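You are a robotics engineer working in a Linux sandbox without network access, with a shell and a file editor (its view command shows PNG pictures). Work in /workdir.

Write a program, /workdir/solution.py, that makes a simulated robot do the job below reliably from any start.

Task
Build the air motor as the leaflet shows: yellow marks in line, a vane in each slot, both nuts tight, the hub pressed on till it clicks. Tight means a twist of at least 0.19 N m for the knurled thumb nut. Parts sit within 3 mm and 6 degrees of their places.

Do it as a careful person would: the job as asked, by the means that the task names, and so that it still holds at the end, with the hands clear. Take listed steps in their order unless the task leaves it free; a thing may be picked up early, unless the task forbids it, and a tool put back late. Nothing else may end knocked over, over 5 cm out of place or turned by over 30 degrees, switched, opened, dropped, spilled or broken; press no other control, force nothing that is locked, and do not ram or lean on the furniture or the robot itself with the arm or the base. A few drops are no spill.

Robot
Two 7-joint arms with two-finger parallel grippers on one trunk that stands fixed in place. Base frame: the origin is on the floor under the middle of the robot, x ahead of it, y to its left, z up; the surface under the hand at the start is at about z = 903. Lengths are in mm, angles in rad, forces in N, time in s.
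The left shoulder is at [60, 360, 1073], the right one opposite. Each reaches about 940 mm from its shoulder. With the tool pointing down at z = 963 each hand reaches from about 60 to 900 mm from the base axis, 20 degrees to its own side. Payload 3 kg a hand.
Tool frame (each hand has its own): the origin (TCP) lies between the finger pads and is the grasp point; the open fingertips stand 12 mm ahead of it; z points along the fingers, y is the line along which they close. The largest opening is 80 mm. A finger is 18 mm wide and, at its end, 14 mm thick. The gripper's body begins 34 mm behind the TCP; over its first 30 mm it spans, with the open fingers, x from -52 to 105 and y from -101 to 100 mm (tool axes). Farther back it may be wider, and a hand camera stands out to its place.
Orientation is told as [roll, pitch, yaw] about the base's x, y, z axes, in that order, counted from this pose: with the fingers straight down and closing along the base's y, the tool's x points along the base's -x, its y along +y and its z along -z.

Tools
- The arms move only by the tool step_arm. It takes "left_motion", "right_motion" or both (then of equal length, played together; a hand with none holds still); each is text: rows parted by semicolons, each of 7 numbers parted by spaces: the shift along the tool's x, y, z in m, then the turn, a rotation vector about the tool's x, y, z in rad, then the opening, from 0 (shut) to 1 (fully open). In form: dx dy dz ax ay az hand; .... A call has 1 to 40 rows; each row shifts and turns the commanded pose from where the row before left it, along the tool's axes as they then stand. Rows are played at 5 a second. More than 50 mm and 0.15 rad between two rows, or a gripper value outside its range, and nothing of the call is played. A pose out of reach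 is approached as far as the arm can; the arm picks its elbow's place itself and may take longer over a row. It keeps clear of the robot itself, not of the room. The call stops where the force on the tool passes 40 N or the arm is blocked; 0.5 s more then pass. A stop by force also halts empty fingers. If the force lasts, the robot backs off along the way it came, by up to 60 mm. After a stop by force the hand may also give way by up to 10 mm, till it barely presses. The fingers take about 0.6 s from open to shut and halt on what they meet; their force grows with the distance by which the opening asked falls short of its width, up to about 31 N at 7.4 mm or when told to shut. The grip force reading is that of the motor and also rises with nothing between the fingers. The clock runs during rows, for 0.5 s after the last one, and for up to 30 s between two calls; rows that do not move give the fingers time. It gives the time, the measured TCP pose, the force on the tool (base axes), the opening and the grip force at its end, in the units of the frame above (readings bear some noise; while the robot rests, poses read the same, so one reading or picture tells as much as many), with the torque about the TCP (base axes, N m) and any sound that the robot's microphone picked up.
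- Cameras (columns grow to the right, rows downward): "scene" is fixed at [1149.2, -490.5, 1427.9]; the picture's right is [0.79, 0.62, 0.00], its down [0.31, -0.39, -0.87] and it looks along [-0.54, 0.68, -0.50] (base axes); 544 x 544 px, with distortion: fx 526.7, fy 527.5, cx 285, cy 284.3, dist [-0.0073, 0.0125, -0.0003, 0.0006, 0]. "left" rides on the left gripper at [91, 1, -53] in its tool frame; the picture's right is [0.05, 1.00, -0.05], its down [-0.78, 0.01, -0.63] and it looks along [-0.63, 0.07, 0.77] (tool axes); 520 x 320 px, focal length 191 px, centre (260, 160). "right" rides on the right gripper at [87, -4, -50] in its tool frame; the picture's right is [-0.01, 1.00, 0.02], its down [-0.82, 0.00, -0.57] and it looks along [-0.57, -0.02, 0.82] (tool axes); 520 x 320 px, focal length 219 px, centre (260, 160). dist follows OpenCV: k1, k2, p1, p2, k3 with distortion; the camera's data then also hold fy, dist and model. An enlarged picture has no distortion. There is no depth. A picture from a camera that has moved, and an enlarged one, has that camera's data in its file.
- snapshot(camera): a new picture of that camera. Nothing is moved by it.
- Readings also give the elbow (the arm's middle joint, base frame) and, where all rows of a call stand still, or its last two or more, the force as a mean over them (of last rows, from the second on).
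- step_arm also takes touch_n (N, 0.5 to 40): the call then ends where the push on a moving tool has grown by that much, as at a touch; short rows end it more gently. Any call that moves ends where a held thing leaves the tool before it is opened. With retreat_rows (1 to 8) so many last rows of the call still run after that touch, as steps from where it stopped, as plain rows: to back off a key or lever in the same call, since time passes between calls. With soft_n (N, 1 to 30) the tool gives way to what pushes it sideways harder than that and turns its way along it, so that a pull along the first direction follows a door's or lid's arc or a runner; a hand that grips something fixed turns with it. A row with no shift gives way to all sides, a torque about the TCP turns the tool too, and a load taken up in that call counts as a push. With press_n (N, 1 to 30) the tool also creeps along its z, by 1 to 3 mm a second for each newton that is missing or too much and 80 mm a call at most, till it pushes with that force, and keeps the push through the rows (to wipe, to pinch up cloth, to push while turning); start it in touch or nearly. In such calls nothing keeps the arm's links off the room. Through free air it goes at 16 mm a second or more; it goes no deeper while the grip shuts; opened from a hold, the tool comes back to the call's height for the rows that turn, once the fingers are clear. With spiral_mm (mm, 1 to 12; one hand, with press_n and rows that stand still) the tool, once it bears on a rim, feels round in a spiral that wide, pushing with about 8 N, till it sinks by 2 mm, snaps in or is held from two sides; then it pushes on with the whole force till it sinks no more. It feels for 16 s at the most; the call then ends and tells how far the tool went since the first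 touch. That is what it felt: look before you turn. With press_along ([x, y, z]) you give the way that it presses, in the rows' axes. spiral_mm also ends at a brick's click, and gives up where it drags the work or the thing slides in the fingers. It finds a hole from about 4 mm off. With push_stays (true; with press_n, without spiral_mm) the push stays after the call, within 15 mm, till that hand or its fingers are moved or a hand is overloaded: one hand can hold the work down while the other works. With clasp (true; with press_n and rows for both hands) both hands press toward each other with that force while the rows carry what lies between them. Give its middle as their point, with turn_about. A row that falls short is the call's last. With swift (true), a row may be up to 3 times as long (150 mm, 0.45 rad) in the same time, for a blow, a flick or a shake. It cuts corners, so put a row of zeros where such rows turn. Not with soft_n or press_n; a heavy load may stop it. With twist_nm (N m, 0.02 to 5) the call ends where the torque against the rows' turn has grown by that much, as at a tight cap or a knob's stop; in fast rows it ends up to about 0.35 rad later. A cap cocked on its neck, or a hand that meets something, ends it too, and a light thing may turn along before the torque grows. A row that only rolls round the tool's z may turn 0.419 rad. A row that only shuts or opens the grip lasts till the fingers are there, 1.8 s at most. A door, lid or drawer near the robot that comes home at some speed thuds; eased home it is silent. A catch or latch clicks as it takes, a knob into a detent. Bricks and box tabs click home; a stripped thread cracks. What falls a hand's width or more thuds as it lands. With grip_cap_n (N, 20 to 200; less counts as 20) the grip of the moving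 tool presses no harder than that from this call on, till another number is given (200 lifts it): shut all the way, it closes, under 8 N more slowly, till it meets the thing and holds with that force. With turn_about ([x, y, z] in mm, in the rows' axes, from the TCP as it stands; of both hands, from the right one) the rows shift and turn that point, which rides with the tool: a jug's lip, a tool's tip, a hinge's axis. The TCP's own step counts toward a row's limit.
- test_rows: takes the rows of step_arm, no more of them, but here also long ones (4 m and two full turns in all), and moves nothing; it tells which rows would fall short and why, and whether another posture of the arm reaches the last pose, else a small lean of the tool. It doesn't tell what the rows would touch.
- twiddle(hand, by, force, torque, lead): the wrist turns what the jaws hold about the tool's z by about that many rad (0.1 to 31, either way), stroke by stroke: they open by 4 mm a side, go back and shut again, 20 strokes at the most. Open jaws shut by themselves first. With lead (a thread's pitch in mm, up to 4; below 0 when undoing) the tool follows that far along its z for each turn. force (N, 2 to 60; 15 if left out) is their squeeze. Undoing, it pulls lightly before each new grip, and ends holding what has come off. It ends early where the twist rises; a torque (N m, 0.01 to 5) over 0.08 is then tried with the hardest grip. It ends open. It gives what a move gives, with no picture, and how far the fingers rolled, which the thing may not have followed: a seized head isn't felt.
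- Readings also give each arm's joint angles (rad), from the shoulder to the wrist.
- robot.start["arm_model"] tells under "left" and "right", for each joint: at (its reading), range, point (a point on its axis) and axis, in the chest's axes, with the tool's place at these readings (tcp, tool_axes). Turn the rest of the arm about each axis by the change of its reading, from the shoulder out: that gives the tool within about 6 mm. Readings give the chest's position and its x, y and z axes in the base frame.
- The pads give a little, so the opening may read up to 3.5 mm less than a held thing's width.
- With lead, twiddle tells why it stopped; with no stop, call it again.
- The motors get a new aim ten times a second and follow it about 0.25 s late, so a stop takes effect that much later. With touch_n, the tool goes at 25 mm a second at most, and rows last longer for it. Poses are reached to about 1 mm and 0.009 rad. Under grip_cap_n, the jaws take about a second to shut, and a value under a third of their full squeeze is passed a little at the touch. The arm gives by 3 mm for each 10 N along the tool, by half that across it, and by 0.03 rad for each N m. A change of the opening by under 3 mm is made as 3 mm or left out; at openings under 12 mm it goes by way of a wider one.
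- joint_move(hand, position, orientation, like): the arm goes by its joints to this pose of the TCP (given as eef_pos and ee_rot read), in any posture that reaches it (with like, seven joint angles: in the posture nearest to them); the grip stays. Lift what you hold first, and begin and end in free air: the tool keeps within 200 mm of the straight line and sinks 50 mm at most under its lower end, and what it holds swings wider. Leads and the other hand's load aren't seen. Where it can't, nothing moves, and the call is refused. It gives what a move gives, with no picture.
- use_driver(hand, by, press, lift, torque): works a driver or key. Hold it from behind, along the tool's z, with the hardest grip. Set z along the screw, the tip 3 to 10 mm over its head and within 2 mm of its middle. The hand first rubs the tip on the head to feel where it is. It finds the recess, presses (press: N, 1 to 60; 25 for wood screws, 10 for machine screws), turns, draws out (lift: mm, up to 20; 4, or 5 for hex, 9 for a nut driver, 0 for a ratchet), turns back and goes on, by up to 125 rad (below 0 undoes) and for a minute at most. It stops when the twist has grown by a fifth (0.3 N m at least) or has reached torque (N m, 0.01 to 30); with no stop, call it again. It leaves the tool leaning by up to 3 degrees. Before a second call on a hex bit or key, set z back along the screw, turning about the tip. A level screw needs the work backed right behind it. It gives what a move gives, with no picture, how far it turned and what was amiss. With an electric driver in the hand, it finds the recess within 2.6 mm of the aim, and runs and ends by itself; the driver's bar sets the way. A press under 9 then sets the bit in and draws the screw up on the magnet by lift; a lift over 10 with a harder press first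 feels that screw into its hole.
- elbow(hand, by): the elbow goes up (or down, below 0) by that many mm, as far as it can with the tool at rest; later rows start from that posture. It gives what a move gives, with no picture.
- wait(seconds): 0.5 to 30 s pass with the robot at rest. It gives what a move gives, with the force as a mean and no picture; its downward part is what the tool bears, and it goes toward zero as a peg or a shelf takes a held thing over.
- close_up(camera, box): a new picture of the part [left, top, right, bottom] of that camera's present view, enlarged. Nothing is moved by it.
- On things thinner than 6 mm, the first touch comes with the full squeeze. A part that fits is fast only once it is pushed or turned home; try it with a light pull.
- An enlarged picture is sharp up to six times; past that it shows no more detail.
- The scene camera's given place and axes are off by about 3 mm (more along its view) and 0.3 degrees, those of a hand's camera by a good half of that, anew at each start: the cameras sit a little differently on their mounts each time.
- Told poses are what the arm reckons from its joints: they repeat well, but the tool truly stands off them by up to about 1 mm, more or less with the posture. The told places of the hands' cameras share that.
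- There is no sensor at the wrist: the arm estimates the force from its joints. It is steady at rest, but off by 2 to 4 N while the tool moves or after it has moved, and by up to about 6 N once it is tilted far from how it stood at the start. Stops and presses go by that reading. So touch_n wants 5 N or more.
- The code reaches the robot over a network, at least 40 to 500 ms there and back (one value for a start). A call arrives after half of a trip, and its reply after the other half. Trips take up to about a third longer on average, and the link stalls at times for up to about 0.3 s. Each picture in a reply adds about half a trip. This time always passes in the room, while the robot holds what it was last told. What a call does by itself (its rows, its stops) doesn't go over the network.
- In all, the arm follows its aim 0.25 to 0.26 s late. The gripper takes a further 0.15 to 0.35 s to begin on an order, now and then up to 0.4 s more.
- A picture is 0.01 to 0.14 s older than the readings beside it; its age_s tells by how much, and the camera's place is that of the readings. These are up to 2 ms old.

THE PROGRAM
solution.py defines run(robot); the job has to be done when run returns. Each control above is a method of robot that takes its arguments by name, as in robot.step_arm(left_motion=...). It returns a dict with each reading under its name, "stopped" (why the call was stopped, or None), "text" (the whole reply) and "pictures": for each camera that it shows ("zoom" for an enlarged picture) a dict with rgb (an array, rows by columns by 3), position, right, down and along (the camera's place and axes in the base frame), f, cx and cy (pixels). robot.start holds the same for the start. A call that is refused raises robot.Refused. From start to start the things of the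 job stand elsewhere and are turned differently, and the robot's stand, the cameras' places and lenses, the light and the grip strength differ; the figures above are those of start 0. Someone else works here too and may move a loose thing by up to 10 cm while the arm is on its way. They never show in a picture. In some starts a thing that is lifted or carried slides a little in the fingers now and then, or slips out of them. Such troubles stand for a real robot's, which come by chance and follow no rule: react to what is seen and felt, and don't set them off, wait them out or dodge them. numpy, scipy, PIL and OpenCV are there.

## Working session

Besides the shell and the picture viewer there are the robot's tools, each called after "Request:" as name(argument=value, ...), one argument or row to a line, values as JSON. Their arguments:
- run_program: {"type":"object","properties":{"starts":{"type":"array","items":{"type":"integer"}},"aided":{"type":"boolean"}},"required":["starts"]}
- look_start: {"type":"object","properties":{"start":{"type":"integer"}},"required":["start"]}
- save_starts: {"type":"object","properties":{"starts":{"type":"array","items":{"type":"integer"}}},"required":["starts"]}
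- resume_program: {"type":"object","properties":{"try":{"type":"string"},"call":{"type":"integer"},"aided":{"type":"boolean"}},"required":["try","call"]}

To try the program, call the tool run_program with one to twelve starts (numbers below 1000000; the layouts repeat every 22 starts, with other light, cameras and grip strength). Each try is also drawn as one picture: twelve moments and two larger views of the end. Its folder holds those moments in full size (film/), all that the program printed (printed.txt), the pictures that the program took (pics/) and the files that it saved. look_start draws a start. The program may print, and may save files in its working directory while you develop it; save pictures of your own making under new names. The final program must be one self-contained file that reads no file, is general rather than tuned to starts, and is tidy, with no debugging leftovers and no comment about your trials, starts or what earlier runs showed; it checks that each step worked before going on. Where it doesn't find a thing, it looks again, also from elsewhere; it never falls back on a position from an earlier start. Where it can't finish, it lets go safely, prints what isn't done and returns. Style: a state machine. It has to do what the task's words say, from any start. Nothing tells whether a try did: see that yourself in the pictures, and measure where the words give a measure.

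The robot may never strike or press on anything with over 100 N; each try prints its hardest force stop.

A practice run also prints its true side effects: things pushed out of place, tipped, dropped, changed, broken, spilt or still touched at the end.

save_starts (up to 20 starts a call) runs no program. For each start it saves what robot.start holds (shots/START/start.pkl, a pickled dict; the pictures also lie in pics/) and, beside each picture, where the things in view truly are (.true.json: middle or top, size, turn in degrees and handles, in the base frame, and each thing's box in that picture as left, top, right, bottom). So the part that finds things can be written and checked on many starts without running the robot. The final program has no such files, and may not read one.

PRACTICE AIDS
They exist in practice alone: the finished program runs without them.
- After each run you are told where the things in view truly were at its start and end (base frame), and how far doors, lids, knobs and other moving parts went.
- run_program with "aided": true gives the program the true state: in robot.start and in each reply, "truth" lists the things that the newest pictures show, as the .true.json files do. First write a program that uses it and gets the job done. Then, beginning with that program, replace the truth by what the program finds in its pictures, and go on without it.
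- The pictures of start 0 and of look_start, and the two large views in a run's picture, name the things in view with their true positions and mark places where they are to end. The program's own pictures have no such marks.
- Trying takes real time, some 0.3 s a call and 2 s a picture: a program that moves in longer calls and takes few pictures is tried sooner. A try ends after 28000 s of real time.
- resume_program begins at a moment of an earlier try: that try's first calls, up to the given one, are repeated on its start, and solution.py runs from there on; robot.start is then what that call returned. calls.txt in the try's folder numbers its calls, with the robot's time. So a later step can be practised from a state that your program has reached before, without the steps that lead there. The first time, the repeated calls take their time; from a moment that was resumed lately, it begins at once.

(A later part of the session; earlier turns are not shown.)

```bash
    return min(((arm, site.best_reach(arm, poses, costs + 0.3 * (arm is not at_hand), 0)) for arm in arms),
               key=lambda way: way[1].cost)
'''))
edit('/workdir/dev/harness.py',
(("_find=find_parts","_plan=plan_move"),'''_find=Finder.find
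def _find2(self,*a,**k):
    t=time.process_time(); r=_find(self,*a,**k)
    print('  found',self.kind,f'{time.process_time()-t:.0f}s',' | '.join(f'{t.merit:.2f} {t.middle.round()} t{np.degrees(tilt_of(t.pose)):.0f}' for t in r[:6]))
    if len(self.views)<3 and r:
        SHOW[0]+=1; cv2.imwrite(f'fits/{SHOW[0]:03d}.jpg',np.hstack([overlay(v,r[0].shape,r[0].pose,self.others) for v in self.views])); print(f'  fit{SHOW[0]:03d} INSPECT {self.kind} {r[0].merit:.2f}')
    return r
Finder.find=_find2
_feel=Arm.feel_down
def _feel2(self,*a,**k):
    r=_feel(self,*a,**k); print(f'  left {sys._getframe(1).f_code.co_name} {r:.1f}'); return r
Arm.feel_down=_feel2
_painted=painted
def painted(*a):
    r=_painted(*a); L=sys._getframe(1).f_locals
    if 'seat' in L: print(f"CHECK {L['step'].name} sup {L['found'].support:.2f} paint {r:.2f}",carry(L['found'].pose,L['top'])-carry(L['seat'],L['top']),f"tilt {np.degrees(tilt_of(L['found'].pose)):.1f}")
    return r
'''),
("QUIET={'find_parts',","QUIET={'rate',"),
(("def truth_stock","START="),""),
("MAXCALLS=650; MAXWALL=3600","MAXCALLS=900; MAXWALL=7000"))
EOF
python3 tmp/e2.py && ./mk.sh && cat > dev/stock.py <<'EOF'
from common import *
globals().update(dev()); cv2.setNumThreads(1)
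for n in sys.argv[1:]:
    run=glob.glob(f'/workdir/runs/019_start{n}')+glob.glob(f'/workdir/runs/016_start{n}'); run=run[0].split('/')[-1]
    old=ck(run,'*_survey').bench; b=Bench(old.base.pose,old.size); T=truth_of(int(n))
    es=[e for e in entries(run) if e['state']=='SURVEY'][:30]
    tiles=[mkview(e) for e in es if e['f']>300]; wides=[mkview(e) for e in es if e['f']<=300]
    b.grey=board_colour(b,tiles); area=Area(b.at(0,-5),(340,205)); t=time.time()
    take_stock(b,area,tiles,None); t1=time.time()
    cloud=np.vstack([stereo(*p) for p in zip(wides[::2],wides[1::2])]); map_clutter(b,area,tiles,cloud); out=[]
    for kind in KIT:
        tr=[x for x in T['things'] if x['kind']==kind]; F=[x for x in b.leads if x.kind==kind]
        d=[min(length(th.middle-x['centre']) for x in tr) for th in F]
        true=[(i,th) for i,th in enumerate(F) if d[i]<9]; false=[th.merit for i,th in enumerate(F) if d[i]>=9]
        out.append(f"{kind[:3]} "+' '.join(f"{th.merit*100:.0f}"+(f"#{i+1}" if i>=len(tr) else '') for i,th in true)+' MISS'*(len(tr)-len(true))+f"/{max(false+[0])*100:.0f}")
    print(n,f'{t1-t:.0f}s {time.time()-t1:.0f}s',len(b.clutter),' | '.join(out),flush=True)
    pickle.dump(dict(pose=b.base.pose,size=b.size,clutter=b.clutter,cloud=cloud,leads=[(t.kind,t.pose,t.merit) for t in b.leads]),open(f'/workdir/tmp/stock{int(n)%22}.pkl','wb'))
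EOF
dev/par.sh dev/stock.py 1100 1102 1104 1105 1107 1108 1111 1112 1116 1117 1118 1121 13 3
```

```text
1100 46s 2s 25399 cyl 90/13 | pla 84/65 | bea 85 82/49 | hub 65/11 | van 72 61 61 59/47 | rot 56/47 | nut 61 55/45
1104 52s 2s 28198 cyl 82/13 | pla 88/52 | bea 78 78/43 | hub 55 18#3/21 | van 75 71 62 53/22 | rot 67/39 | nut 68 43 38#3/37
1107 47s 2s 29626 cyl 87/12 | pla 87/74 | bea 82 80/45 | hub 64/10 | van 65 65 61 59/48 | rot 69/42 | nut 48 22#8/57
1111 45s 2s 41807 cyl 89/6 | pla 83/80 | bea 82 81/43 | hub 63/24 | van 79 63 60 56#5/65 | rot 71/40 | nut 68 53/47
1116 63s 2s 34483 cyl 87/11 | pla 88/75 | bea 77 73/48 | hub 59#2/60 | van 82 74 70 55#5/56 | rot 72/49 | nut 65 55/40
1118 49s 2s 28711 cyl 74/13 | pla 91/74 | bea 83 78/45 | hub 59/14 | van 75 74 67 53/51 | rot 73/29 | nut 56 51/45
13 45s 3s 31919 cyl 84/4 | pla 86/66 | bea 81 79/49 | hub 49/11 | van 69 65 65 53/33 | rot 68/30 | nut 69 61/55
1102 48s 3s 33219 cyl 88/14 | pla 85/78 | bea 87 86/47 | hub 66/29 | van 73 65 59 48#5/49 | rot 67/50 | nut 60 54/51
1105 53s 2s 31450 cyl 65/14 | pla 92/81 | bea 84 67/46 | hub 58/57 | van 81 75 70 34#6/66 | rot 69/33 | nut 72 60/50
1108 48s 2s 34654 cyl 78/12 | pla 91/77 | bea 75 69/46 | hub 68/25 | van 79 73 64 49/28 | rot 65/48 | nut 50 43#3 24#10/64
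1112 45s 2s 28302 cyl 95/9 | pla 89/75 | bea 85 80/47 | hub 53/32 | van 80 77 60 53/24 | rot 72/30 | nut 66 59/46
1117 60s 2s 30164 cyl 93/4 | pla 91/75 | bea 87 86/49 | hub 63/57 | van 84 74 69 57/46 | rot 66/37 | nut 68 58 27#7/46
1121 58s 2s 37492 cyl 91/16 | pla 78#2/79 | bea 86 81/45 | hub 67/58 | van 77 77 72 69/58 | rot 67/41 | nut 60 48/47
3 46s 2s 31646 cyl 85/10 | pla 82/80 | bea 87 87/47 | hub 49/17 | van 68 52 51 39/37 | rot 57/32 | nut 75 58/32
```

```bash
cd /workdir && ls && wc -l src/*.py dev/*.py && cat mk.sh
```

```text
__pycache__
dev
mk.sh
pics
runs
shots
solution.py
src
start0
tmp
   218 src/a_geometry.py
    86 src/b_parts.py
   174 src/c_vision.py
   127 src/d_bench.py
   189 src/e_arm.py
   246 src/f_plan.py
   294 src/g_find.py
   475 src/h_states.py
    24 dev/closetest.py
    29 dev/colours.py
    45 dev/common.py
    11 dev/ed.py
    17 dev/findtest.py
    49 dev/fing.py
   101 dev/harness.py
    97 dev/measure.py
    33 dev/plantest.py
    17 dev/stock.py
    37 dev/survey_collect.py
    52 dev/xlib.py
  2321 total
#!/bin/bash
# mk.sh [python lines appended] : dev build with harness.  mk.sh final : clean build
cd /workdir
if [ "$1" = final ]; then cat src/*.py > solution.py; else
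(echo 'import os; os.environ["OPENBLAS_NUM_THREADS"]="1"'; cat src/*.py dev/harness.py; echo 'cv2.setNumThreads(1)'; echo "$1") > solution.py; fi
python3 -m py_compile solution.py
```

```bash
cd /workdir && cat src/a_*.py src/b_*.py src/c_*.py
```

```text
import itertools
from collections import Counter
from dataclasses import dataclass
from enum import Enum, auto
from functools import lru_cache

import cv2
import numpy as np
from scipy.spatial import cKDTree
from scipy.spatial.transform import Rotation

# ---------------------------------------------------------------- poses

UP = np.array([0.0, 0.0, 1.0])


def shift(x=0.0, y=0.0, z=0.0):
    pose = np.eye(4)
    pose[:3, 3] = x, y, z
    return pose


def turn(x=0.0, y=0.0, z=0.0):
    """The pose that turns by the rotation vector (x, y, z)."""
    pose = np.eye(4)
    pose[:3, :3] = cv2.Rodrigues(np.array([x, y, z], float))[0]
    return pose


def inverse(pose):
    out = np.eye(4)
    out[:3, :3] = pose[:3, :3].T
    out[:3, 3] = -pose[:3, 3] @ pose[:3, :3]
    return out


def carry(pose, points):
    return np.asarray(points, float) @ pose[:3, :3].T + pose[:3, 3]


def raised(pose, height):
    return shift(z=height) @ pose


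def placed(pose, point):
    """The same orientation at another place."""
    out = pose.copy()
    out[:3, 3] = point
    return out


def turned(pose, vector, about=None):
    """The pose turned by a rotation vector in base axes, about a point or its own origin."""
    about = pose[:3, 3] if about is None else np.asarray(about, float)
    return shift(*about) @ turn(*vector) @ shift(*-about) @ pose


def turn_between(start, end):
    """The rotation vector, in base axes, from one pose to another."""
    return Rotation.from_matrix(end[:3, :3] @ start[:3, :3].T).as_rotvec()


def length(vector):
    return float(np.linalg.norm(vector))


def gap(one, other):
    """How far apart two poses are, in mm at a hand's breadth from their origins."""
    return length((one - other)[:3, 3]) + 100 * length(turn_between(one, other))


def unit(vectors):
    return vectors / (np.linalg.norm(vectors, axis=-1, keepdims=True) + 1e-12)


def tilt_of(pose):
    return np.arccos(np.clip(pose[..., 2, 2], -1, 1))


def yaw_of(vector):
    return float(np.arctan2(vector[1], vector[0]))


def wrapped(angle, period=2 * np.pi):
    return (angle + period / 2) % period - period / 2


def spread_over(low, high, step):
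    return np.linspace(low, high, int(np.ceil((high - low) / step)) + 1)


def lattice(half_sizes, step):
    """The points of a grid round the origin."""
    lines = [np.arange(-int(half / step), int(half / step) + 1) * float(step) for half in half_sizes]
    return np.stack(np.meshgrid(*lines, indexing="ij"), -1).reshape(-1, len(lines))


def spins(count):
    return np.array([turn(z=2 * np.pi * k / count) for k in range(count)])


DOWN = turn(y=np.pi)

# ---------------------------------------------------------------- shapes


class Block:
    """A box with rounded upright corners; with full rounding, a cylinder."""

    def __init__(self, half_x, half_y, low, high, radius=0.0, at=(0.0, 0.0), yaw=0.0):
        self.half = np.array([half_x, half_y], float)
        self.low, self.high, self.radius, self.at, self.yaw = low, high, radius, np.array(at), yaw
        self.pose = turn(z=yaw) @ shift(*at)
        signs = np.array([[1, 1], [-1, 1], [-1, -1], [1, -1]])
        corners = np.unique(signs * (self.half - radius), axis=0)
        self.corners = carry(self.pose, np.c_[corners, np.zeros(len(corners))])
        angles = yaw + np.linspace(0, 2 * np.pi, 24 if radius else 4, endpoint=False)
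        sides = np.c_[np.cos(angles), np.sin(angles), 0 * angles]
        self.normals = np.vstack([sides, UP, -UP])
        self.offsets = np.r_[(sides @ self.corners.T).max(1) + 0.99 * radius, high, -low]

    def scaled(self, size):
        return Block(*self.half * size, self.low * size, self.high * size, self.radius * size, self.at * size, self.yaw)

    def hides(self, points, eye, margin):
        """Which of the points the block, grown by margin, hides from the eye."""
        outside = points @ self.normals.T - self.offsets - margin
        rate = (eye - points) @ self.normals.T + 1e-9
        crossing = -outside / rate
        enter = np.where(rate < 0, crossing, 0).max(1)
        leave = np.where(rate > 0, crossing, 1).min(1)
        return np.maximum(enter, 0) < np.minimum(leave, 1)

    def distance(self, points):
        local = carry(inverse(self.pose), points)
        over = np.abs(local[..., :2]) - self.half + self.radius
        side = np.linalg.norm(np.maximum(over, 0), axis=-1) + np.minimum(over.max(-1), 0) - self.radius
        end = np.maximum(self.low - local[..., 2], local[..., 2] - self.high)
        return np.hypot(np.maximum(side, 0), np.maximum(end, 0)) + np.minimum(np.maximum(side, end), 0)

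    def rim(self, z):
        """The outline at one height, as a polyline."""
        inner, points = self.half - self.radius, []
        for k, sign in enumerate(([1, 1], [-1, 1], [-1, -1], [1, -1])):
            angles = (k + np.linspace(0, 1, 13)) * np.pi / 2
            points.append(sign * inner + self.radius * np.c_[np.cos(angles), np.sin(angles)])
        points = np.vstack(points + [points[0][:1]])
        return carry(self.pose, np.c_[points, np.full(len(points), z)])

    def skin(self, step):
        """Points spread over the block's surface."""
        face = np.array(list(itertools.product(*(spread_over(-half, half, step) for half in self.half), [self.low])))
        face = carry(self.pose, face)
        face = face[self.distance(face) < 1e-6]
        wall = along(self.rim(0), step)[0]
        return np.vstack([face, face + (self.high - self.low) * UP,
                          *(wall + z * UP for z in spread_over(self.low, self.high, step))])

    def flanks(self, eye, step):
        """Points on the upright edges and outlines that the eye sees."""
        feet = self.corners
        if self.radius:
            away = (eye - feet) * [1, 1, 0]
            cos = np.minimum(self.radius / (np.linalg.norm(away, axis=1, keepdims=True) + 1e-9), 1)
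            ahead = unit(away)
            across = ahead[:, [1, 0, 2]] * [-1, 1, 0] * np.sqrt(1 - cos ** 2)
            feet = np.vstack([feet + self.radius * (ahead * cos + side * across) for side in (-1, 1)])
        count = max(1, int((self.high - self.low) / step + 0.37))
        heights = self.low + (np.arange(count) + 0.5) / count * (self.high - self.low)
        return (feet[:, None] + heights[:, None] * UP).reshape(-1, 3)


def rod(radius, low, high, at=(0.0, 0.0)):
    return Block(radius, radius, low, high, radius, at)


def ring(radius, z, at=(0.0, 0.0), start=0.0, end=2 * np.pi):
    angles = np.linspace(start, end, 73)
    return np.c_[at[0] + radius * np.cos(angles), at[1] + radius * np.sin(angles), np.full(73, z)]


def along(line, step):
    """Evenly spread points of a polyline, and its direction at each."""
    line = np.asarray(line, float)
    run = np.r_[0, np.cumsum(np.linalg.norm(np.diff(line, axis=0), axis=1))]
    count = max(1, int(run[-1] / step + 0.37))
    marks = (np.arange(count) + 0.5) / count * run[-1]
    before, after = (np.column_stack([np.interp(marks + d, run, c) for c in line.T]) for d in (-0.05, 0.05))
    return (before + after) / 2, unit(after - before)


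class Shape:
    """A part: blocks for its bulk and polylines for the edges that pictures show of it."""

    def __init__(self, blocks, lines=(), step=3.0):
        self.blocks, self.lines = blocks, lines
        self.height = max(block.high for block in blocks)
        self.middle = np.array([0, 0, self.height / 2])
        skin = np.vstack([block.skin(step) for block in blocks])
        self.skin = skin[np.sum([block.distance(skin) < 0.01 for block in blocks], axis=0) < 2]
        self.reach = float(np.linalg.norm(self.skin - self.middle, axis=1).max())
        self.sampled = {}

    def hides(self, points, eye, margin):
        return np.any([block.hides(points, eye, margin) for block in self.blocks], axis=0)

    def all_edges(self, eye, step):
        if step not in self.sampled:
            self.sampled[step] = [np.vstack(a) for a in zip(*(along(line, step) for line in self.lines))]
        points, ways = self.sampled[step]
        flanks = np.vstack([block.flanks(eye, step) for block in self.blocks])
        return np.vstack([points, flanks]), np.vstack([ways, np.tile(UP, (len(flanks), 1))])

    def edges(self, eye, step):
        """Points and directions of the edges in sight of an eye, all in the shape's frame."""
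        points, ways = self.all_edges(eye, step)
        seen = ~self.hides(points, eye, -0.1)
        return points[seen], ways[seen]


# ---------------------------------------------------------------- the gripper

FINGERTIP = 12.0
WIDEST = 80.0
PALM = Shape([Block(18.5, 101, -58, -34, 4), Block(26, 103, -75, -58, 8), Block(31, 104, -106, -75, 10),
              Block(17, 16.5, -80, -45, at=(-36, 0)), Block(14, 14, -90, -50, at=(96, 0)),
              Block(48, 14, -104, -64, at=(70, 0))], step=7.0)
WRIST = Shape([rod(62, -250, -106), rod(92, -150, -110)], step=20.0)


@lru_cache(maxsize=None)
def fingers(opening):
    sections = [(8.8, 0, 14.4, -5.5, 9.5), (6.8, 0, 14.4, 9.5, FINGERTIP), (9.3, 8.3, 19.0, -11, -5.5),
                (9.8, 11, 22.5, -17, -11), (10.6, 11, 26.4, -34, -17)]
    return Shape([Block(half, (outer - inner) / 2, low, high, at=(0, side * (opening + inner + outer) / 2))
                  for side in (-1, 1) for half, inner, outer, low, high in sections], step=3.5)


def fingertip_edges(opening):
    """The edges of the fingertips as the hand's own camera sees them."""
    edges = [[(8.66, 9.43, -4.5), (8.66, 9.43, 7)], [(8.66, 14.35, -4.5), (8.66, 14.35, 7)],
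             [(8.66, 2, -5.52), (8.66, 14, -5.52)], [(-8.66, 1.5, -5.52), (-8.66, 7.7, -5.52)],
             [(-8, 8.29, -5.52), (8, 8.29, -5.52)], [(6.7, 1.5, 11.32), (6.7, 13.5, 11.32)]]
    cores = [Block(1, 1, -1, 0, at=(0, side * (opening / 2 + 5))) for side in (-1, 1)]
    return Shape(cores, [(np.array(edge) + [0, opening / 2, 0]) * [1, side, 1] for edge in edges for side in (-1, 1)])


# ---------------------------------------------------------------- the kit, at its nominal size

KIT = {"cylinder": 1, "plate": 1, "bearing": 2, "hub": 1, "vane": 4, "rotor": 1, "nut": 2}
TABLE_HEIGHT = 901.0
BOARD_CENTRE, BOARD_HALF, BOARD_THICKNESS = np.array([0.0, -30.0]), np.array([280.0, 120.0]), 12.0
STUD_X, STUD_TOP = 40.0, 99.0
DECK, CYLINDER_TOP, PLATE_TOP, POCKET_DEPTH = 32.0, 71.7, 84.7, 8.0
ROTOR_FOOT, ROTOR_FACE, ROTOR_LENGTH = 24.2, 46.8, 79.0
SHAFT_TOP = ROTOR_FOOT + ROTOR_LENGTH
VANE_RADIUS, HUB_BORE = 14.7, 14.0
VANE_HOLDER = Shape([Block(9, 5, 0, 11)])


def kit_shapes(size):
    """Every shape stands on its own z = 0; the yellow marks face its -y."""
    studs = [(side * STUD_X, 0) for side in (-1, 1)]
    quarters = np.arange(4) * np.pi / 2

    def slab(low, high):
        return Block(52, 28, low, high, 7.4)

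    foot, deck = Block(84.4, 51.4, 0, 16), slab(16, DECK)
    stripe = [[(x, -28, DECK), (x, -28, 16), (x, -48, 16)] for x in (-4.1, 4.1)]
    base = ([foot, deck, *(rod(3, DECK, STUD_TOP, at) for at in studs)],
            [foot.rim(0), foot.rim(16), deck.rim(16), deck.rim(DECK), ring(15.3, DECK), *stripe])

    bearing = [rod(13.9, 0, 7.9)], [ring(13.8, 0), *(ring(r, 7.9) for r in (13.8, 11.74, 8.03, 6.85))]

    slots = [line for side in (-1, 1) for line in (
        [(8, side * 3.05, ROTOR_FACE), (19.5, side * 3.05, ROTOR_FACE)],
        [(8, side * 2.25, 7.8), (19.5, side * 2.25, 7.8)],
        [(19.9, side * 2.25, 7.8), (19.9, side * 2.25, ROTOR_FACE - 1)])]
    rotor = ([rod(19.96, 7.8, ROTOR_FACE), rod(6, 0, ROTOR_LENGTH)],
             [ring(4.8, 0), ring(6, 1.2), ring(4.8, ROTOR_LENGTH), ring(6, ROTOR_LENGTH - 1.2),
              *(ring(19.96, z, start=a + 0.17, end=a + 1.4) for a in quarters for z in (7.8, ROTOR_FACE)),
              *(carry(turn(z=a), line) for a in quarters for line in slots)])

    body = slab(0, 39.7)
    faces = [line for z in (0, 39.7) for line in (body.rim(z), ring(22.5, z, (0, 2.3)), *(ring(4.47, z, at) for at in studs))]
    cylinder = [body], [*faces, *([(x, -28, 0), (x, -28, 39.7), (x, -23.5, 39.7)] for x in (-4.1, 4.1))]

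    blade = Block(6.1, 1.92, 0, 38.6)
    vane = [blade], [blade.rim(0), blade.rim(38.6)]

    lid = slab(0, 13)
    plate = [lid], [lid.rim(0), lid.rim(13), ring(15.3, 13), ring(7, 0), *(ring(3.3, z, at) for at in studs for z in (0, 13))]

    nut = ([rod(11.6, 5.2, 15.7), rod(6.9, 0, 5.2)],
           [ring(11.6, 15.7), ring(11.6, 5.2), ring(6.9, 0), ring(3.3, 0), ring(3.3, 15.7)])

    dogs = [Block(2.66, 3, 23.55, 29.75, at=(7.32, 0), yaw=k * 2 * np.pi / 3) for k in range(3)]
    hub = ([rod(10.95, 0, 23.55), *dogs],
           [ring(10.95, 0), ring(10.95, 23.55), ring(7.3, 0), *(dog.rim(29.75) for dog in dogs)])

    drawn = dict(base=base, bearing=bearing, rotor=rotor, cylinder=cylinder, vane=vane, plate=plate, nut=nut, hub=hub)
    return {name: Shape([block.scaled(size) for block in blocks], [np.array(line) * size for line in lines])
            for name, (blocks, lines) in drawn.items()}


# ---------------------------------------------------------------- pictures


def camera_pose(picture):
    pose = shift(*picture["position"])
    left, _, right = np.linalg.svd(np.column_stack([picture[k] for k in ("right", "down", "along")]))
    pose[:3, :3] = left @ right
    return pose


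def sample(image, pixels):
    """The image's values at an array of pixels (rows by columns by 2)."""
    pixels = pixels.astype(np.float32)
    return cv2.remap(image, pixels[..., 0], pixels[..., 1], cv2.INTER_LINEAR, borderMode=cv2.BORDER_REPLICATE)


class View:
    """A picture, the place of its camera, and the things known to stand in its way."""

    DIRECTIONS = 12

    def __init__(self, picture, pose, screens=()):
        self.pose, self.eye, self.screens = pose, pose[:3, 3], list(screens)
        self.focal = picture["f"]
        self.centre = np.array([picture["cx"], picture["cy"]]) - 0.5
        self.rgb = cv2.GaussianBlur(picture["rgb"].astype(np.float32), (0, 0), 0.8)
        self.size = np.array(self.rgb.shape[1::-1])
        gx, gy = (cv2.Scharr(self.rgb, -1, *order, scale=1 / 32) for order in ((1, 0), (0, 1)))
        tensor = np.dstack([(gx * gx).sum(2), (gx * gy).sum(2), (gy * gy).sum(2)])
        grain = float(np.percentile(tensor[..., 0] + tensor[..., 2], 35))
        self.tensor = tensor / (6 * grain + 2.0)
        self.maps, self.grey = {}, None

    def project(self, points):
        local = (points - self.eye) @ self.pose[:3, :3]
        return local[..., :2] / np.maximum(local[..., 2:], 1.0) * self.focal + self.centre

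    def inside(self, pixels, border=3):
        return ((pixels > border) & (pixels < self.size - 1 - border)).all(-1)

    def pixels_per_mm(self, point):
        return self.focal / np.maximum((point - self.eye) @ self.pose[:3, 2], 1.0)

    def unscreened(self, points, others=()):
        """Which points are in sight. The others count as a little lower, so that what is let into them shows."""
        clear = np.ones(len(points), bool)
        for shape, pose in self.screens + [(shape, raised(pose, -2.5)) for shape, pose in others]:
            back = inverse(pose)
            local, eye = carry(back, points), carry(back, self.eye)
            rays = unit(local - eye)
            near = np.linalg.norm(np.cross(rays, shape.middle - eye), axis=1) < shape.reach + 1
            if near.any():
                clear[near] &= ~shape.hides(local[near], eye, 0.4)
        return clear

    def outline(self, shape, pose, step, others=(), size=1.0):
        """A shape's edge points in sight, and the direction across each edge in the picture."""
        points, ways = shape.edges(carry(inverse(pose), self.eye) / size, step)
        points, ways = carry(pose, points * size), ways @ pose[:3, :3].T
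        run = self.project(points + 0.1 * ways) - self.project(points)
        keep = self.unscreened(points, others)
        keep &= np.linalg.norm(run, axis=1) > 0.025 * self.pixels_per_mm(pose[:3, 3])
        return points[keep], unit(run[keep])[:, ::-1] * [1, -1]

    @staticmethod
    def edge_strength(tensor, nx, ny):
        """The slope across a direction, and from 0 to 1 how clearly an edge runs along it."""
        total = tensor[..., 0] + tensor[..., 2]
        across = np.maximum(tensor[..., 0] * nx * nx + 2 * tensor[..., 1] * nx * ny + tensor[..., 2] * ny * ny, 0)
        return np.sqrt(across), np.clip((5 * across - 4 * total - 0.4) / (total + 1), 0, 1)

    def edges_near(self, pixels, normals, reach):
        """Offsets and strengths of the picture's edges along each normal."""
        steps = np.arange(-reach - 1, reach + 2)
        lines = pixels[:, None] + normals[:, None] * steps[:, None]
        beside = normals[:, None, ::-1] * [1, -1]
        tensor = sum(sample(self.tensor, lines + k * beside) for k in (-1.5, 0, 1.5)) / 3
        slope, strength = self.edge_strength(tensor, normals[:, :1], normals[:, 1:])
        before, here, after = slope[:, :-2], slope[:, 1:-1], slope[:, 2:]
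        peak = (here > before) & (here >= after)
        offsets = steps[1:-1] + peak * 0.5 * (before - after) / np.minimum(before - 2 * here + after, -1e-6)
        return offsets, peak * strength[:, 1:-1]

    def edge_maps(self, slack, point):
        """For each direction, how much likelier than by chance an edge is within slack mm of each pixel."""
        if slack not in self.maps:
            reach = int(np.clip(round(slack * self.pixels_per_mm(point)), 1, 12))
            grid = np.dstack(np.meshgrid(*map(np.arange, self.size))).astype(np.float32)
            disc = cv2.getStructuringElement(cv2.MORPH_ELLIPSE, (2 * reach + 1,) * 2)
            maps = []
            for angle in np.arange(self.DIRECTIONS) * np.pi / self.DIRECTIONS:
                normal = np.array([np.cos(angle), np.sin(angle)], np.float32)
                slope, strength = self.edge_strength(self.tensor, *normal)
                crest = (slope >= sample(slope, grid + normal)) & (slope >= sample(slope, grid - normal))
                hit = cv2.GaussianBlur(cv2.dilate(strength * crest, disc), (0, 0), 0.6 * reach)
                maps.append(100 * (hit - 0.6 * cv2.blur(hit, (8 * reach + 9,) * 2)))
            self.maps = {slack: np.pad(np.array(maps, np.int8)[:, 1:-1, 1:-1], ((0, 0), (1, 1), (1, 1)))}
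        return self.maps[slack]


def scan(shape, pose, moves, views, slack, others=(), step=2.0):
    """How well the shape's edges meet the pictures' edges, within slack mm, for each shift of the pose."""
    total, count = np.zeros(len(moves)), np.zeros(len(moves))
    middle = carry(pose, shape.middle)
    for view in views:
        share = view.inside(view.project(middle + moves), 0)
        if not share.any():
            continue
        points, normals = view.outline(shape, pose, step, others)
        maps = view.edge_maps(slack, middle)
        bins = np.rint(np.arctan2(normals[:, 1], normals[:, 0]) / np.pi * view.DIRECTIONS).astype(int) % view.DIRECTIONS
        local = ((points - view.eye) @ view.pose[:3, :3]).astype(np.float32).T
        moved = (moves[share] @ view.pose[:3, :3]).astype(np.float32).T[..., None]
        gain = np.float32(view.focal) / (local[2] + moved[2])
        column, row = (np.clip(((local[k] + moved[k]) * gain + np.float32(view.centre[k] + 0.5)).astype(np.int32),
                               0, view.size[k] - 1) for k in (0, 1))
        total[share] += maps[bins, row, column].sum(1) / 100
        count[share] += len(points)
    return total / (count + 8)


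@dataclass
class Fit:
    pose: np.ndarray
    support: float
    size: float = 1.0


def fit(shape, pose, views, spread, others=(), widths=(1.2, 0.6, 0.3, 0.15), axes=np.eye(4), size_spread=1e-6):
    """Pull the shape's edges onto the pictures' edges.

    spread: how far the pose may be off along and about the given axes (mm and rad).
    The support is the share of the edges in sight that the pictures bear out.
    """
    axes, size, support = axes[:3, :3], 1.0, 0.0
    stiffness = np.maximum([*spread, size_spread], 1e-6) ** -2.0
    moved = np.zeros(7)
    step = 1.0 if shape.reach < 45 else 2.0
    for width in widths:
        middle = carry(pose, shape.middle * size)
        measured = []
        for view in views:
            points, normals = view.outline(shape, pose, step, others, size)
            keep = view.inside(view.project(points))
            if keep.sum() < 5:
                continue
            points, normals = points[keep], normals[keep]
            pixels = view.project(points)
            pull = np.column_stack([((view.project(points + 0.01 * a) - pixels) * normals).sum(1) for a in axes.T]) * 100
            lever = (points - middle) @ axes
            slope = np.c_[pull, np.cross(lever, pull), (lever * pull).sum(1)]
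            blur = max(width * view.pixels_per_mm(middle), 0.6)
            measured.append((slope, blur, *view.edges_near(pixels, normals, int(3 * blur) + 2)))
        if not measured:
            return Fit(pose, 0.0, size)
        change = np.zeros(7)
        for _ in range(8):
            matrix, vector, borne = np.diag(stiffness), -stiffness * moved, []
            for slope, blur, offsets, strengths in measured:
                miss = (offsets - (slope @ change)[:, None]) / blur
                belief = strengths * np.exp(-0.5 * miss ** 2)
                belief /= (belief.sum(1, keepdims=True) + 0.15) * 6 * blur ** 2
                matrix += slope.T @ (slope * belief.sum(1, keepdims=True))
                vector += slope.T @ (belief * offsets).sum(1)
                borne.append((np.minimum(2 * strengths, 1) * (np.abs(miss) < 2)).max(1))
            change = np.linalg.solve(matrix, vector)
        support = float(sum(map(np.sum, borne)) / max(sum(map(len, borne)), 50))
        moved += change
        size *= 1 + change[6]
        pose = turned(pose, axes @ change[3:6])
        pose = placed(pose, middle + axes @ change[:3] - pose[:3, :3] @ shape.middle * size)
    return Fit(pose, support, size)
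```

```bash
cd /workdir && cat src/d_*.py src/e_*.py
```

```text
# ---------------------------------------------------------------- what is known of the bench

SURE, DOUBTFUL = 0.6, 0.2  # the merits above which a find is taken to be real, and below which it is not
SMUDGE = 3.0  # the height given to whatever shows on the floor but is too low to be measured


@dataclass(eq=False)
class Thing:
    kind: str
    shape: Shape
    pose: np.ndarray
    merit: float = 1.0
    refusals: int = 0

    @property
    def middle(self):
        return carry(self.pose, self.shape.middle)

    @property
    def skin(self):
        return carry(self.pose, self.shape.skin)


class Bench:
    """The motor as far as it is built, the finds that may be loose parts, and points on whatever else stands about."""

    def __init__(self, base_pose, size):
        self.size, self.shapes = size, kit_shapes(size)
        self.base = Thing("base", self.shapes["base"], base_pose)
        self.built, self.leads, self.duds = [self.base], [], []
        self.clutter, self.grey = np.zeros((0, 3)), None

    @property
    def board_top(self):
        return self.base.pose[2, 3]

    @property
    def table_top(self):
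        return self.board_top - BOARD_THICKNESS * self.size

    @property
    def smudges(self):
        return self.clutter[self.clutter[:, 2] < self.board_top + SMUDGE + 1]

    def at(self, x=0.0, y=0.0, z=0.0):
        """The pose at a nominal place in the frame of the motor's base."""
        return self.base.pose @ shift(x * self.size, y * self.size, z * self.size)

    def beyond_board(self, points):
        """How far outside the board's outline each point is; below zero, inside."""
        local = carry(inverse(self.at(*BOARD_CENTRE)), points)[..., :2]
        return (np.abs(local) - BOARD_HALF * self.size).max(-1)

    def floor(self, points):
        return np.where(self.beyond_board(points) < 0, self.board_top, self.table_top)

    def fitted(self, kind):
        return [thing for thing in self.built if thing.kind == kind]

    def likeliest(self, kind):
        """The best finds of a kind, as many as are still to be fitted."""
        leads = [thing for thing in self.leads if thing.kind == kind and thing.merit > DOUBTFUL]
        return sorted(leads, key=lambda thing: -thing.merit)[:KIT[kind] - len(self.fitted(kind))]

    @property
    def things(self):
        return self.built + [thing for kind in KIT for thing in self.likeliest(kind)]

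    def others(self, *without):
        return [(thing.shape, thing.pose) for thing in self.things if thing not in without]


def apart_from(things, points):
    """The points that do not lie on one of the things."""
    for thing in things:
        skin = thing.skin
        points = points[(cKDTree(skin[:, :2]).query(points[:, :2])[0] > 20) | (points[:, 2] > skin[:, 2].max() + 30)]
    return points


@dataclass
class Area:
    """A rectangle on the bench."""
    centre: np.ndarray
    half: tuple

    def spots(self, step):
        return carry(self.centre, lattice((*self.half, 0), step))

    def holds(self, points):
        return (np.abs(carry(inverse(self.centre), points)[..., :2]) < self.half).all(-1)


class Relief:
    """A map of the heights round a place, each raised to the highest within a margin."""

    def __init__(self, bench, centre, half, margin, without=None, cluttered=True):
        reach = 2 if margin < 3 else 4
        self.cell, self.corner = margin / reach, centre[:2] - half
        self.count = int(2 * half / self.cell) + 1
        heights = np.full((self.count, self.count), bench.table_top, np.float32)
        board = Block(*BOARD_HALF, -1, 0, at=BOARD_CENTRE).scaled(bench.size)
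        blocks = [(board, bench.base.pose)] + [(b, pose) for shape, pose in bench.others(without) for b in shape.blocks]
        hulls = [carry(pose, np.vstack([block.rim(block.low), block.rim(block.high)])) for block, pose in blocks]
        for hull in sorted(hulls, key=lambda points: points[:, 2].max()):
            cv2.fillConvexPoly(heights, cv2.convexHull(self.cells(hull)), float(hull[:, 2].max()))
        near = bench.clutter[(np.abs(bench.clutter - centre)[:, :2] < half - self.cell).all(1) & cluttered]
        np.maximum.at(heights.T, tuple(self.cells(near).T), near[:, 2])
        disc = np.linalg.norm(lattice((reach, reach), 1), axis=1) < reach + 0.3
        self.heights = cv2.dilate(heights, disc.reshape(2 * reach + 1, -1).astype(np.uint8))

    def cells(self, points):
        return np.rint((points[:, :2] - self.corner) / self.cell).astype(np.int32)

    def under(self, points):
        return np.c_[points[:, :2], self.heights.T[tuple(self.cells(points).T)]]

    def headroom(self, poses, points):
        """How high the lowest of the points is above the map, in each pose."""
        if not len(poses):
            return np.zeros(0)
        onto_map = np.diag([1 / self.cell, 1 / self.cell, 1, 1]) @ shift(*-self.corner) @ poses
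        points = np.c_[points, np.ones(len(points))].T.astype(np.float32)
        x, y, z = (onto_map[:, k].astype(np.float32) @ points for k in range(3))
        return (z - cv2.remap(self.heights, x, y, cv2.INTER_NEAREST, borderMode=cv2.BORDER_REPLICATE)).min(1)


# ---------------------------------------------------------------- arms


class Chain:
    """Forward and inverse kinematics of one arm, for many postures at once."""

    MARGINS = np.array([0.12, 0.12, 0.12, 0.12, 0.2, 0.15, 0.35])
    STRETCHED = 0.62

    def __init__(self, model, chest):
        self.rest = np.array(model["at"])
        self.low, self.high = np.array(model["range"]).T + [self.MARGINS, -self.MARGINS]
        self.low[3] = self.STRETCHED
        self.points = carry(chest, model["point"])
        self.axes = unit(np.array(model["axis"]) @ chest[:3, :3].T)
        self.tool = shift(*model["tcp"])
        self.tool[:3, :3] = np.array(model["tool_axes"]).T
        self.tool = chest @ self.tool
        self.shoulder = self.points[0]
        self.twists = np.zeros((7, 1, 4, 4))
        self.twists[:, 0, :3, :3] = np.cross(np.eye(3), self.axes[:, None])
        self.twists[:, 0, :3, 3] = np.cross(self.points, self.axes)

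    def forward(self, joints):
        """Tool poses, and a point and the axis of each joint, for rows of joint angles."""
        angles = (joints - self.rest).T[..., None, None]
        steps = np.eye(4) + np.sin(angles) * self.twists + (1 - np.cos(angles)) * (self.twists @ self.twists)
        poses = np.stack(list(itertools.accumulate(steps, np.matmul)), 1)
        points, axes = ((poses[..., :3, :3] @ vectors[..., None])[..., 0] for vectors in (self.points, self.axes))
        return poses[:, -1] @ self.tool, points + poses[..., :3, 3], axes

    def solve(self, goals, seeds, rounds=25):
        """Joint angles with the elbow up, and whether each goal is reached."""
        goals = np.asarray(goals)
        joints = np.array(np.broadcast_to(seeds, (len(goals), 7)))
        for _ in range(rounds):
            poses, points, axes = self.forward(joints)
            miss = goals[:, :3, :3] @ poses[:, :3, :3].transpose(0, 2, 1)
            sines = miss[:, [2, 0, 1], [1, 2, 0]] - miss[:, [1, 2, 0], [2, 0, 1]]
            twist = unit(sines) * np.arctan2(np.linalg.norm(sines, axis=1), miss.trace(0, 1, 2) - 1)[:, None]
            error = np.c_[(goals - poses)[:, :3, 3] / 300, twist, -0.03 * joints[:, 2]]
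            slope = np.zeros((len(goals), 7, 7))
            slope[..., :3] = np.cross(axes, poses[:, None, :3, 3] - points) / 300
            slope[..., 3:6] = axes
            slope[:, 2, 6] = 0.03
            step = np.linalg.solve(slope @ slope.transpose(0, 2, 1) + 1e-3 * np.eye(7), slope @ error[..., None])[..., 0]
            step /= np.maximum(1, np.abs(step).max(1, keepdims=True) / 0.35)
            joints = np.clip(joints + step, self.low, self.high)
        return joints, np.abs(error[:, :6]).max(1) < 0.003

    def postures(self, goals):
        """As solve, beginning from a plain posture that faces each goal."""
        goals = np.asarray(goals)
        out = goals[:, :3, 3] - self.shoulder
        bearing = np.arctan2(out[:, 1], out[:, 0])
        heading = np.arctan2(-goals[:, 0, 1] - goals[:, 1, 0], goals[:, 1, 1] - goals[:, 0, 0])
        sense = np.sign(self.axes[0, 2])
        seeds = np.tile([0.0, 0.3, 0.0, 1.7, 0.0, 1.1, 0.0], (len(goals), 1))
        seeds[:, 0] = sense * bearing
        middle = (self.low[6] + self.high[6]) / 2
        seeds[:, 6] = middle + wrapped(sense * (bearing - heading) - middle)
        return self.solve(goals, seeds)

    def strain(self, joints):
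        """A cost that grows as the arm nears the end of its reach or of a joint's range."""
        room = np.minimum(joints - self.low, self.high - joints)
        return np.maximum(0.3 - room, 0).sum(1)


class Setback(Exception):
    """A step did not work."""


class Arm:
    """One arm with its gripper and its camera. The aim is the commanded pose, to which rows add."""

    def __init__(self, robot, name):
        self.robot, self.name, self.clicks = robot, name, 0
        self.note(robot.start)
        self.aim, self.adrift, self.opening = self.pose, False, WIDEST
        chest = shift(*robot.start["chest position"])
        chest[:3, :3] = np.array(robot.start["chest axes"]).T
        self.chain = Chain(robot.start["arm_model"][name], chest)
        self.side = np.sign(self.chain.shoulder[1])
        picture = robot.start["pictures"][name]
        self.mount, self.mount_error = inverse(self.pose) @ camera_pose(picture), np.eye(4)
        self.focal, self.frame = picture["f"], np.array(picture["rgb"].shape[1::-1], float)

    def note(self, reply):
        self.reply = reply
        roll, pitch, yaw = reply[f"{self.name}_ee_rot"]
        self.pose = shift(*reply[f"{self.name}_eef_pos"]) @ turn(z=yaw) @ turn(y=pitch) @ turn(x=roll) @ DOWN
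        self.joints = np.array(reply[f"{self.name}_joint angles"])
        self.width = reply[f"{self.name}_gripper_width"]
        self.clicks += any(line.startswith("heard") and ("click" in line or "snap" in line)
                           for line in reply.get("text", "").splitlines())

    def play(self, poses, **options):
        """Play one row for each pose; tell whether the rows ran to their end."""
        for first in range(0, len(poses), 40):
            aims, rows = [self.aim], []
            for pose in poses[first:first + 40]:
                change = inverse(aims[-1]) @ pose
                way, twist = change[:3, 3].round(1), turn_between(np.eye(4), change).round(3)
                aims.append(aims[-1] @ shift(*way) @ turn(*twist))
                rows.append(" ".join(f"{value:.4f}" for value in (*way / 1000, *twist, self.opening / WIDEST)))
            self.note(self.robot.step_arm(**{f"{self.name}_motion": ";".join(rows)}, **options))
            self.aim, stop = aims[-1], self.reply["stopped"]
            if "press_n" in options or stop and "row's line" not in stop:
                self.aim, self.adrift = self.pose, True
            elif stop:
                nearest = min(aims, key=lambda aim: gap(aim, self.pose))
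                self.aim = raised(nearest, self.pose[2, 3] - nearest[2, 3])
            if stop:
                return False
        return True

    def move(self, *goals, pace=30.0, swing=0.14, **options):
        """Go through the poses, by at most pace mm and swing rad a row."""
        poses = [self.aim]
        for goal in goals:
            start = poses[-1]
            way, twist = (goal - start)[:3, 3], turn_between(start, goal)
            count = int(max(length(way) / pace, length(twist) / swing)) + 1
            poses += [shift(*way * share) @ turned(start, twist * share) for share in np.arange(1, count + 1) / count]
        return self.play(poses[1:], **options)

    def go(self, *goals, **options):
        """Move through free air and come to rest."""
        for _ in range(3):
            if not self.move(*goals, goals[-1], **options):
                raise Setback(f"the {self.name} arm was {self.reply['stopped']}")
            astray = gap(self.aim, self.pose) > 3.5
            share = 1 if astray or self.adrift else 0.2
            self.aim = turned(shift(*share * (self.pose - self.aim)[:3, 3]) @ self.aim, share * turn_between(self.aim, self.pose))
            self.adrift, goals = False, goals[-1:]
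            if not astray:
                return
        raise Setback(f"the {self.name} arm fell short")

    def feel_down(self, goal, force=8.0, pace=2.5):
        """Go straight down until the goal or a touch that repeats; tell how far above the goal that is."""
        height = np.inf
        while not self.move(goal, pace=pace, touch_n=force) and self.pose[2, 3] < height - 0.7:
            height, pace = self.pose[2, 3], min(pace, 1.5)
        return self.pose[2, 3] - goal[2, 3]

    def push_down(self, force, rows=6, **options):
        self.play([self.aim] * rows, press_n=force, press_along=[float(v) for v in -self.aim[2, :3]], **options)

    def set_opening(self, opening):
        self.opening = opening
        self.play([self.aim] * (2 + int(abs(opening - self.width) / 25)))

    def lift(self, height):
        self.go(raised(self.aim, height), pace=7)

    def twiddle(self, **options):
        self.note(self.robot.twiddle(hand=self.name, **options))
        self.aim, self.adrift, self.opening = self.pose, True, min(self.width, WIDEST)

    def view_of(self, picture):
        self.pose = camera_pose(picture) @ inverse(self.mount)
        return View(picture, self.pose @ self.mount_error @ self.mount, [(fingers(round(self.width)), self.pose)])

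    def wide_view(self):
        return self.view_of(self.robot.snapshot(camera=self.name)["pictures"][self.name])

    def close_view(self, point, span):
        """An enlarged picture that takes in span mm round a point."""
        local = carry(inverse(self.pose @ self.mount), point)
        gain = self.focal / max(local[2], 1.0)
        half = self.frame / 2 * np.clip(span * gain / self.frame[1], 1 / 6, 1)
        middle = np.clip(self.frame / 2 + local[:2] * gain, half, self.frame - half)
        box = [float(v) for v in (*(middle - half), *(middle + half))]
        return self.view_of(self.robot.close_up(camera=self.name, box=box)["pictures"]["zoom"])

    def calibrate(self):
        """Find where the camera truly sits, from how it sees the open fingertips."""
        view = self.close_view(carry(self.pose, [5, 0, 0]), 74)
        view.screens = []
        tool, tips = self.pose, fingertip_edges(WIDEST)
        moves = lattice((4.1, 4.1, 4.1), 0.8)
        guess = shift(*moves[scan(tips, tool, moves, [view], 0.6, step=1.0).argmax()]) @ tool
        found = fit(tips, guess, [view], (2, 2, 2, 0.002, 0.002, 0.002), widths=(0.8, 0.4, 0.2, 0.15))
        if found.support > 0.3:
            self.mount_error = inverse(found.pose) @ tool @ self.mount_error
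```

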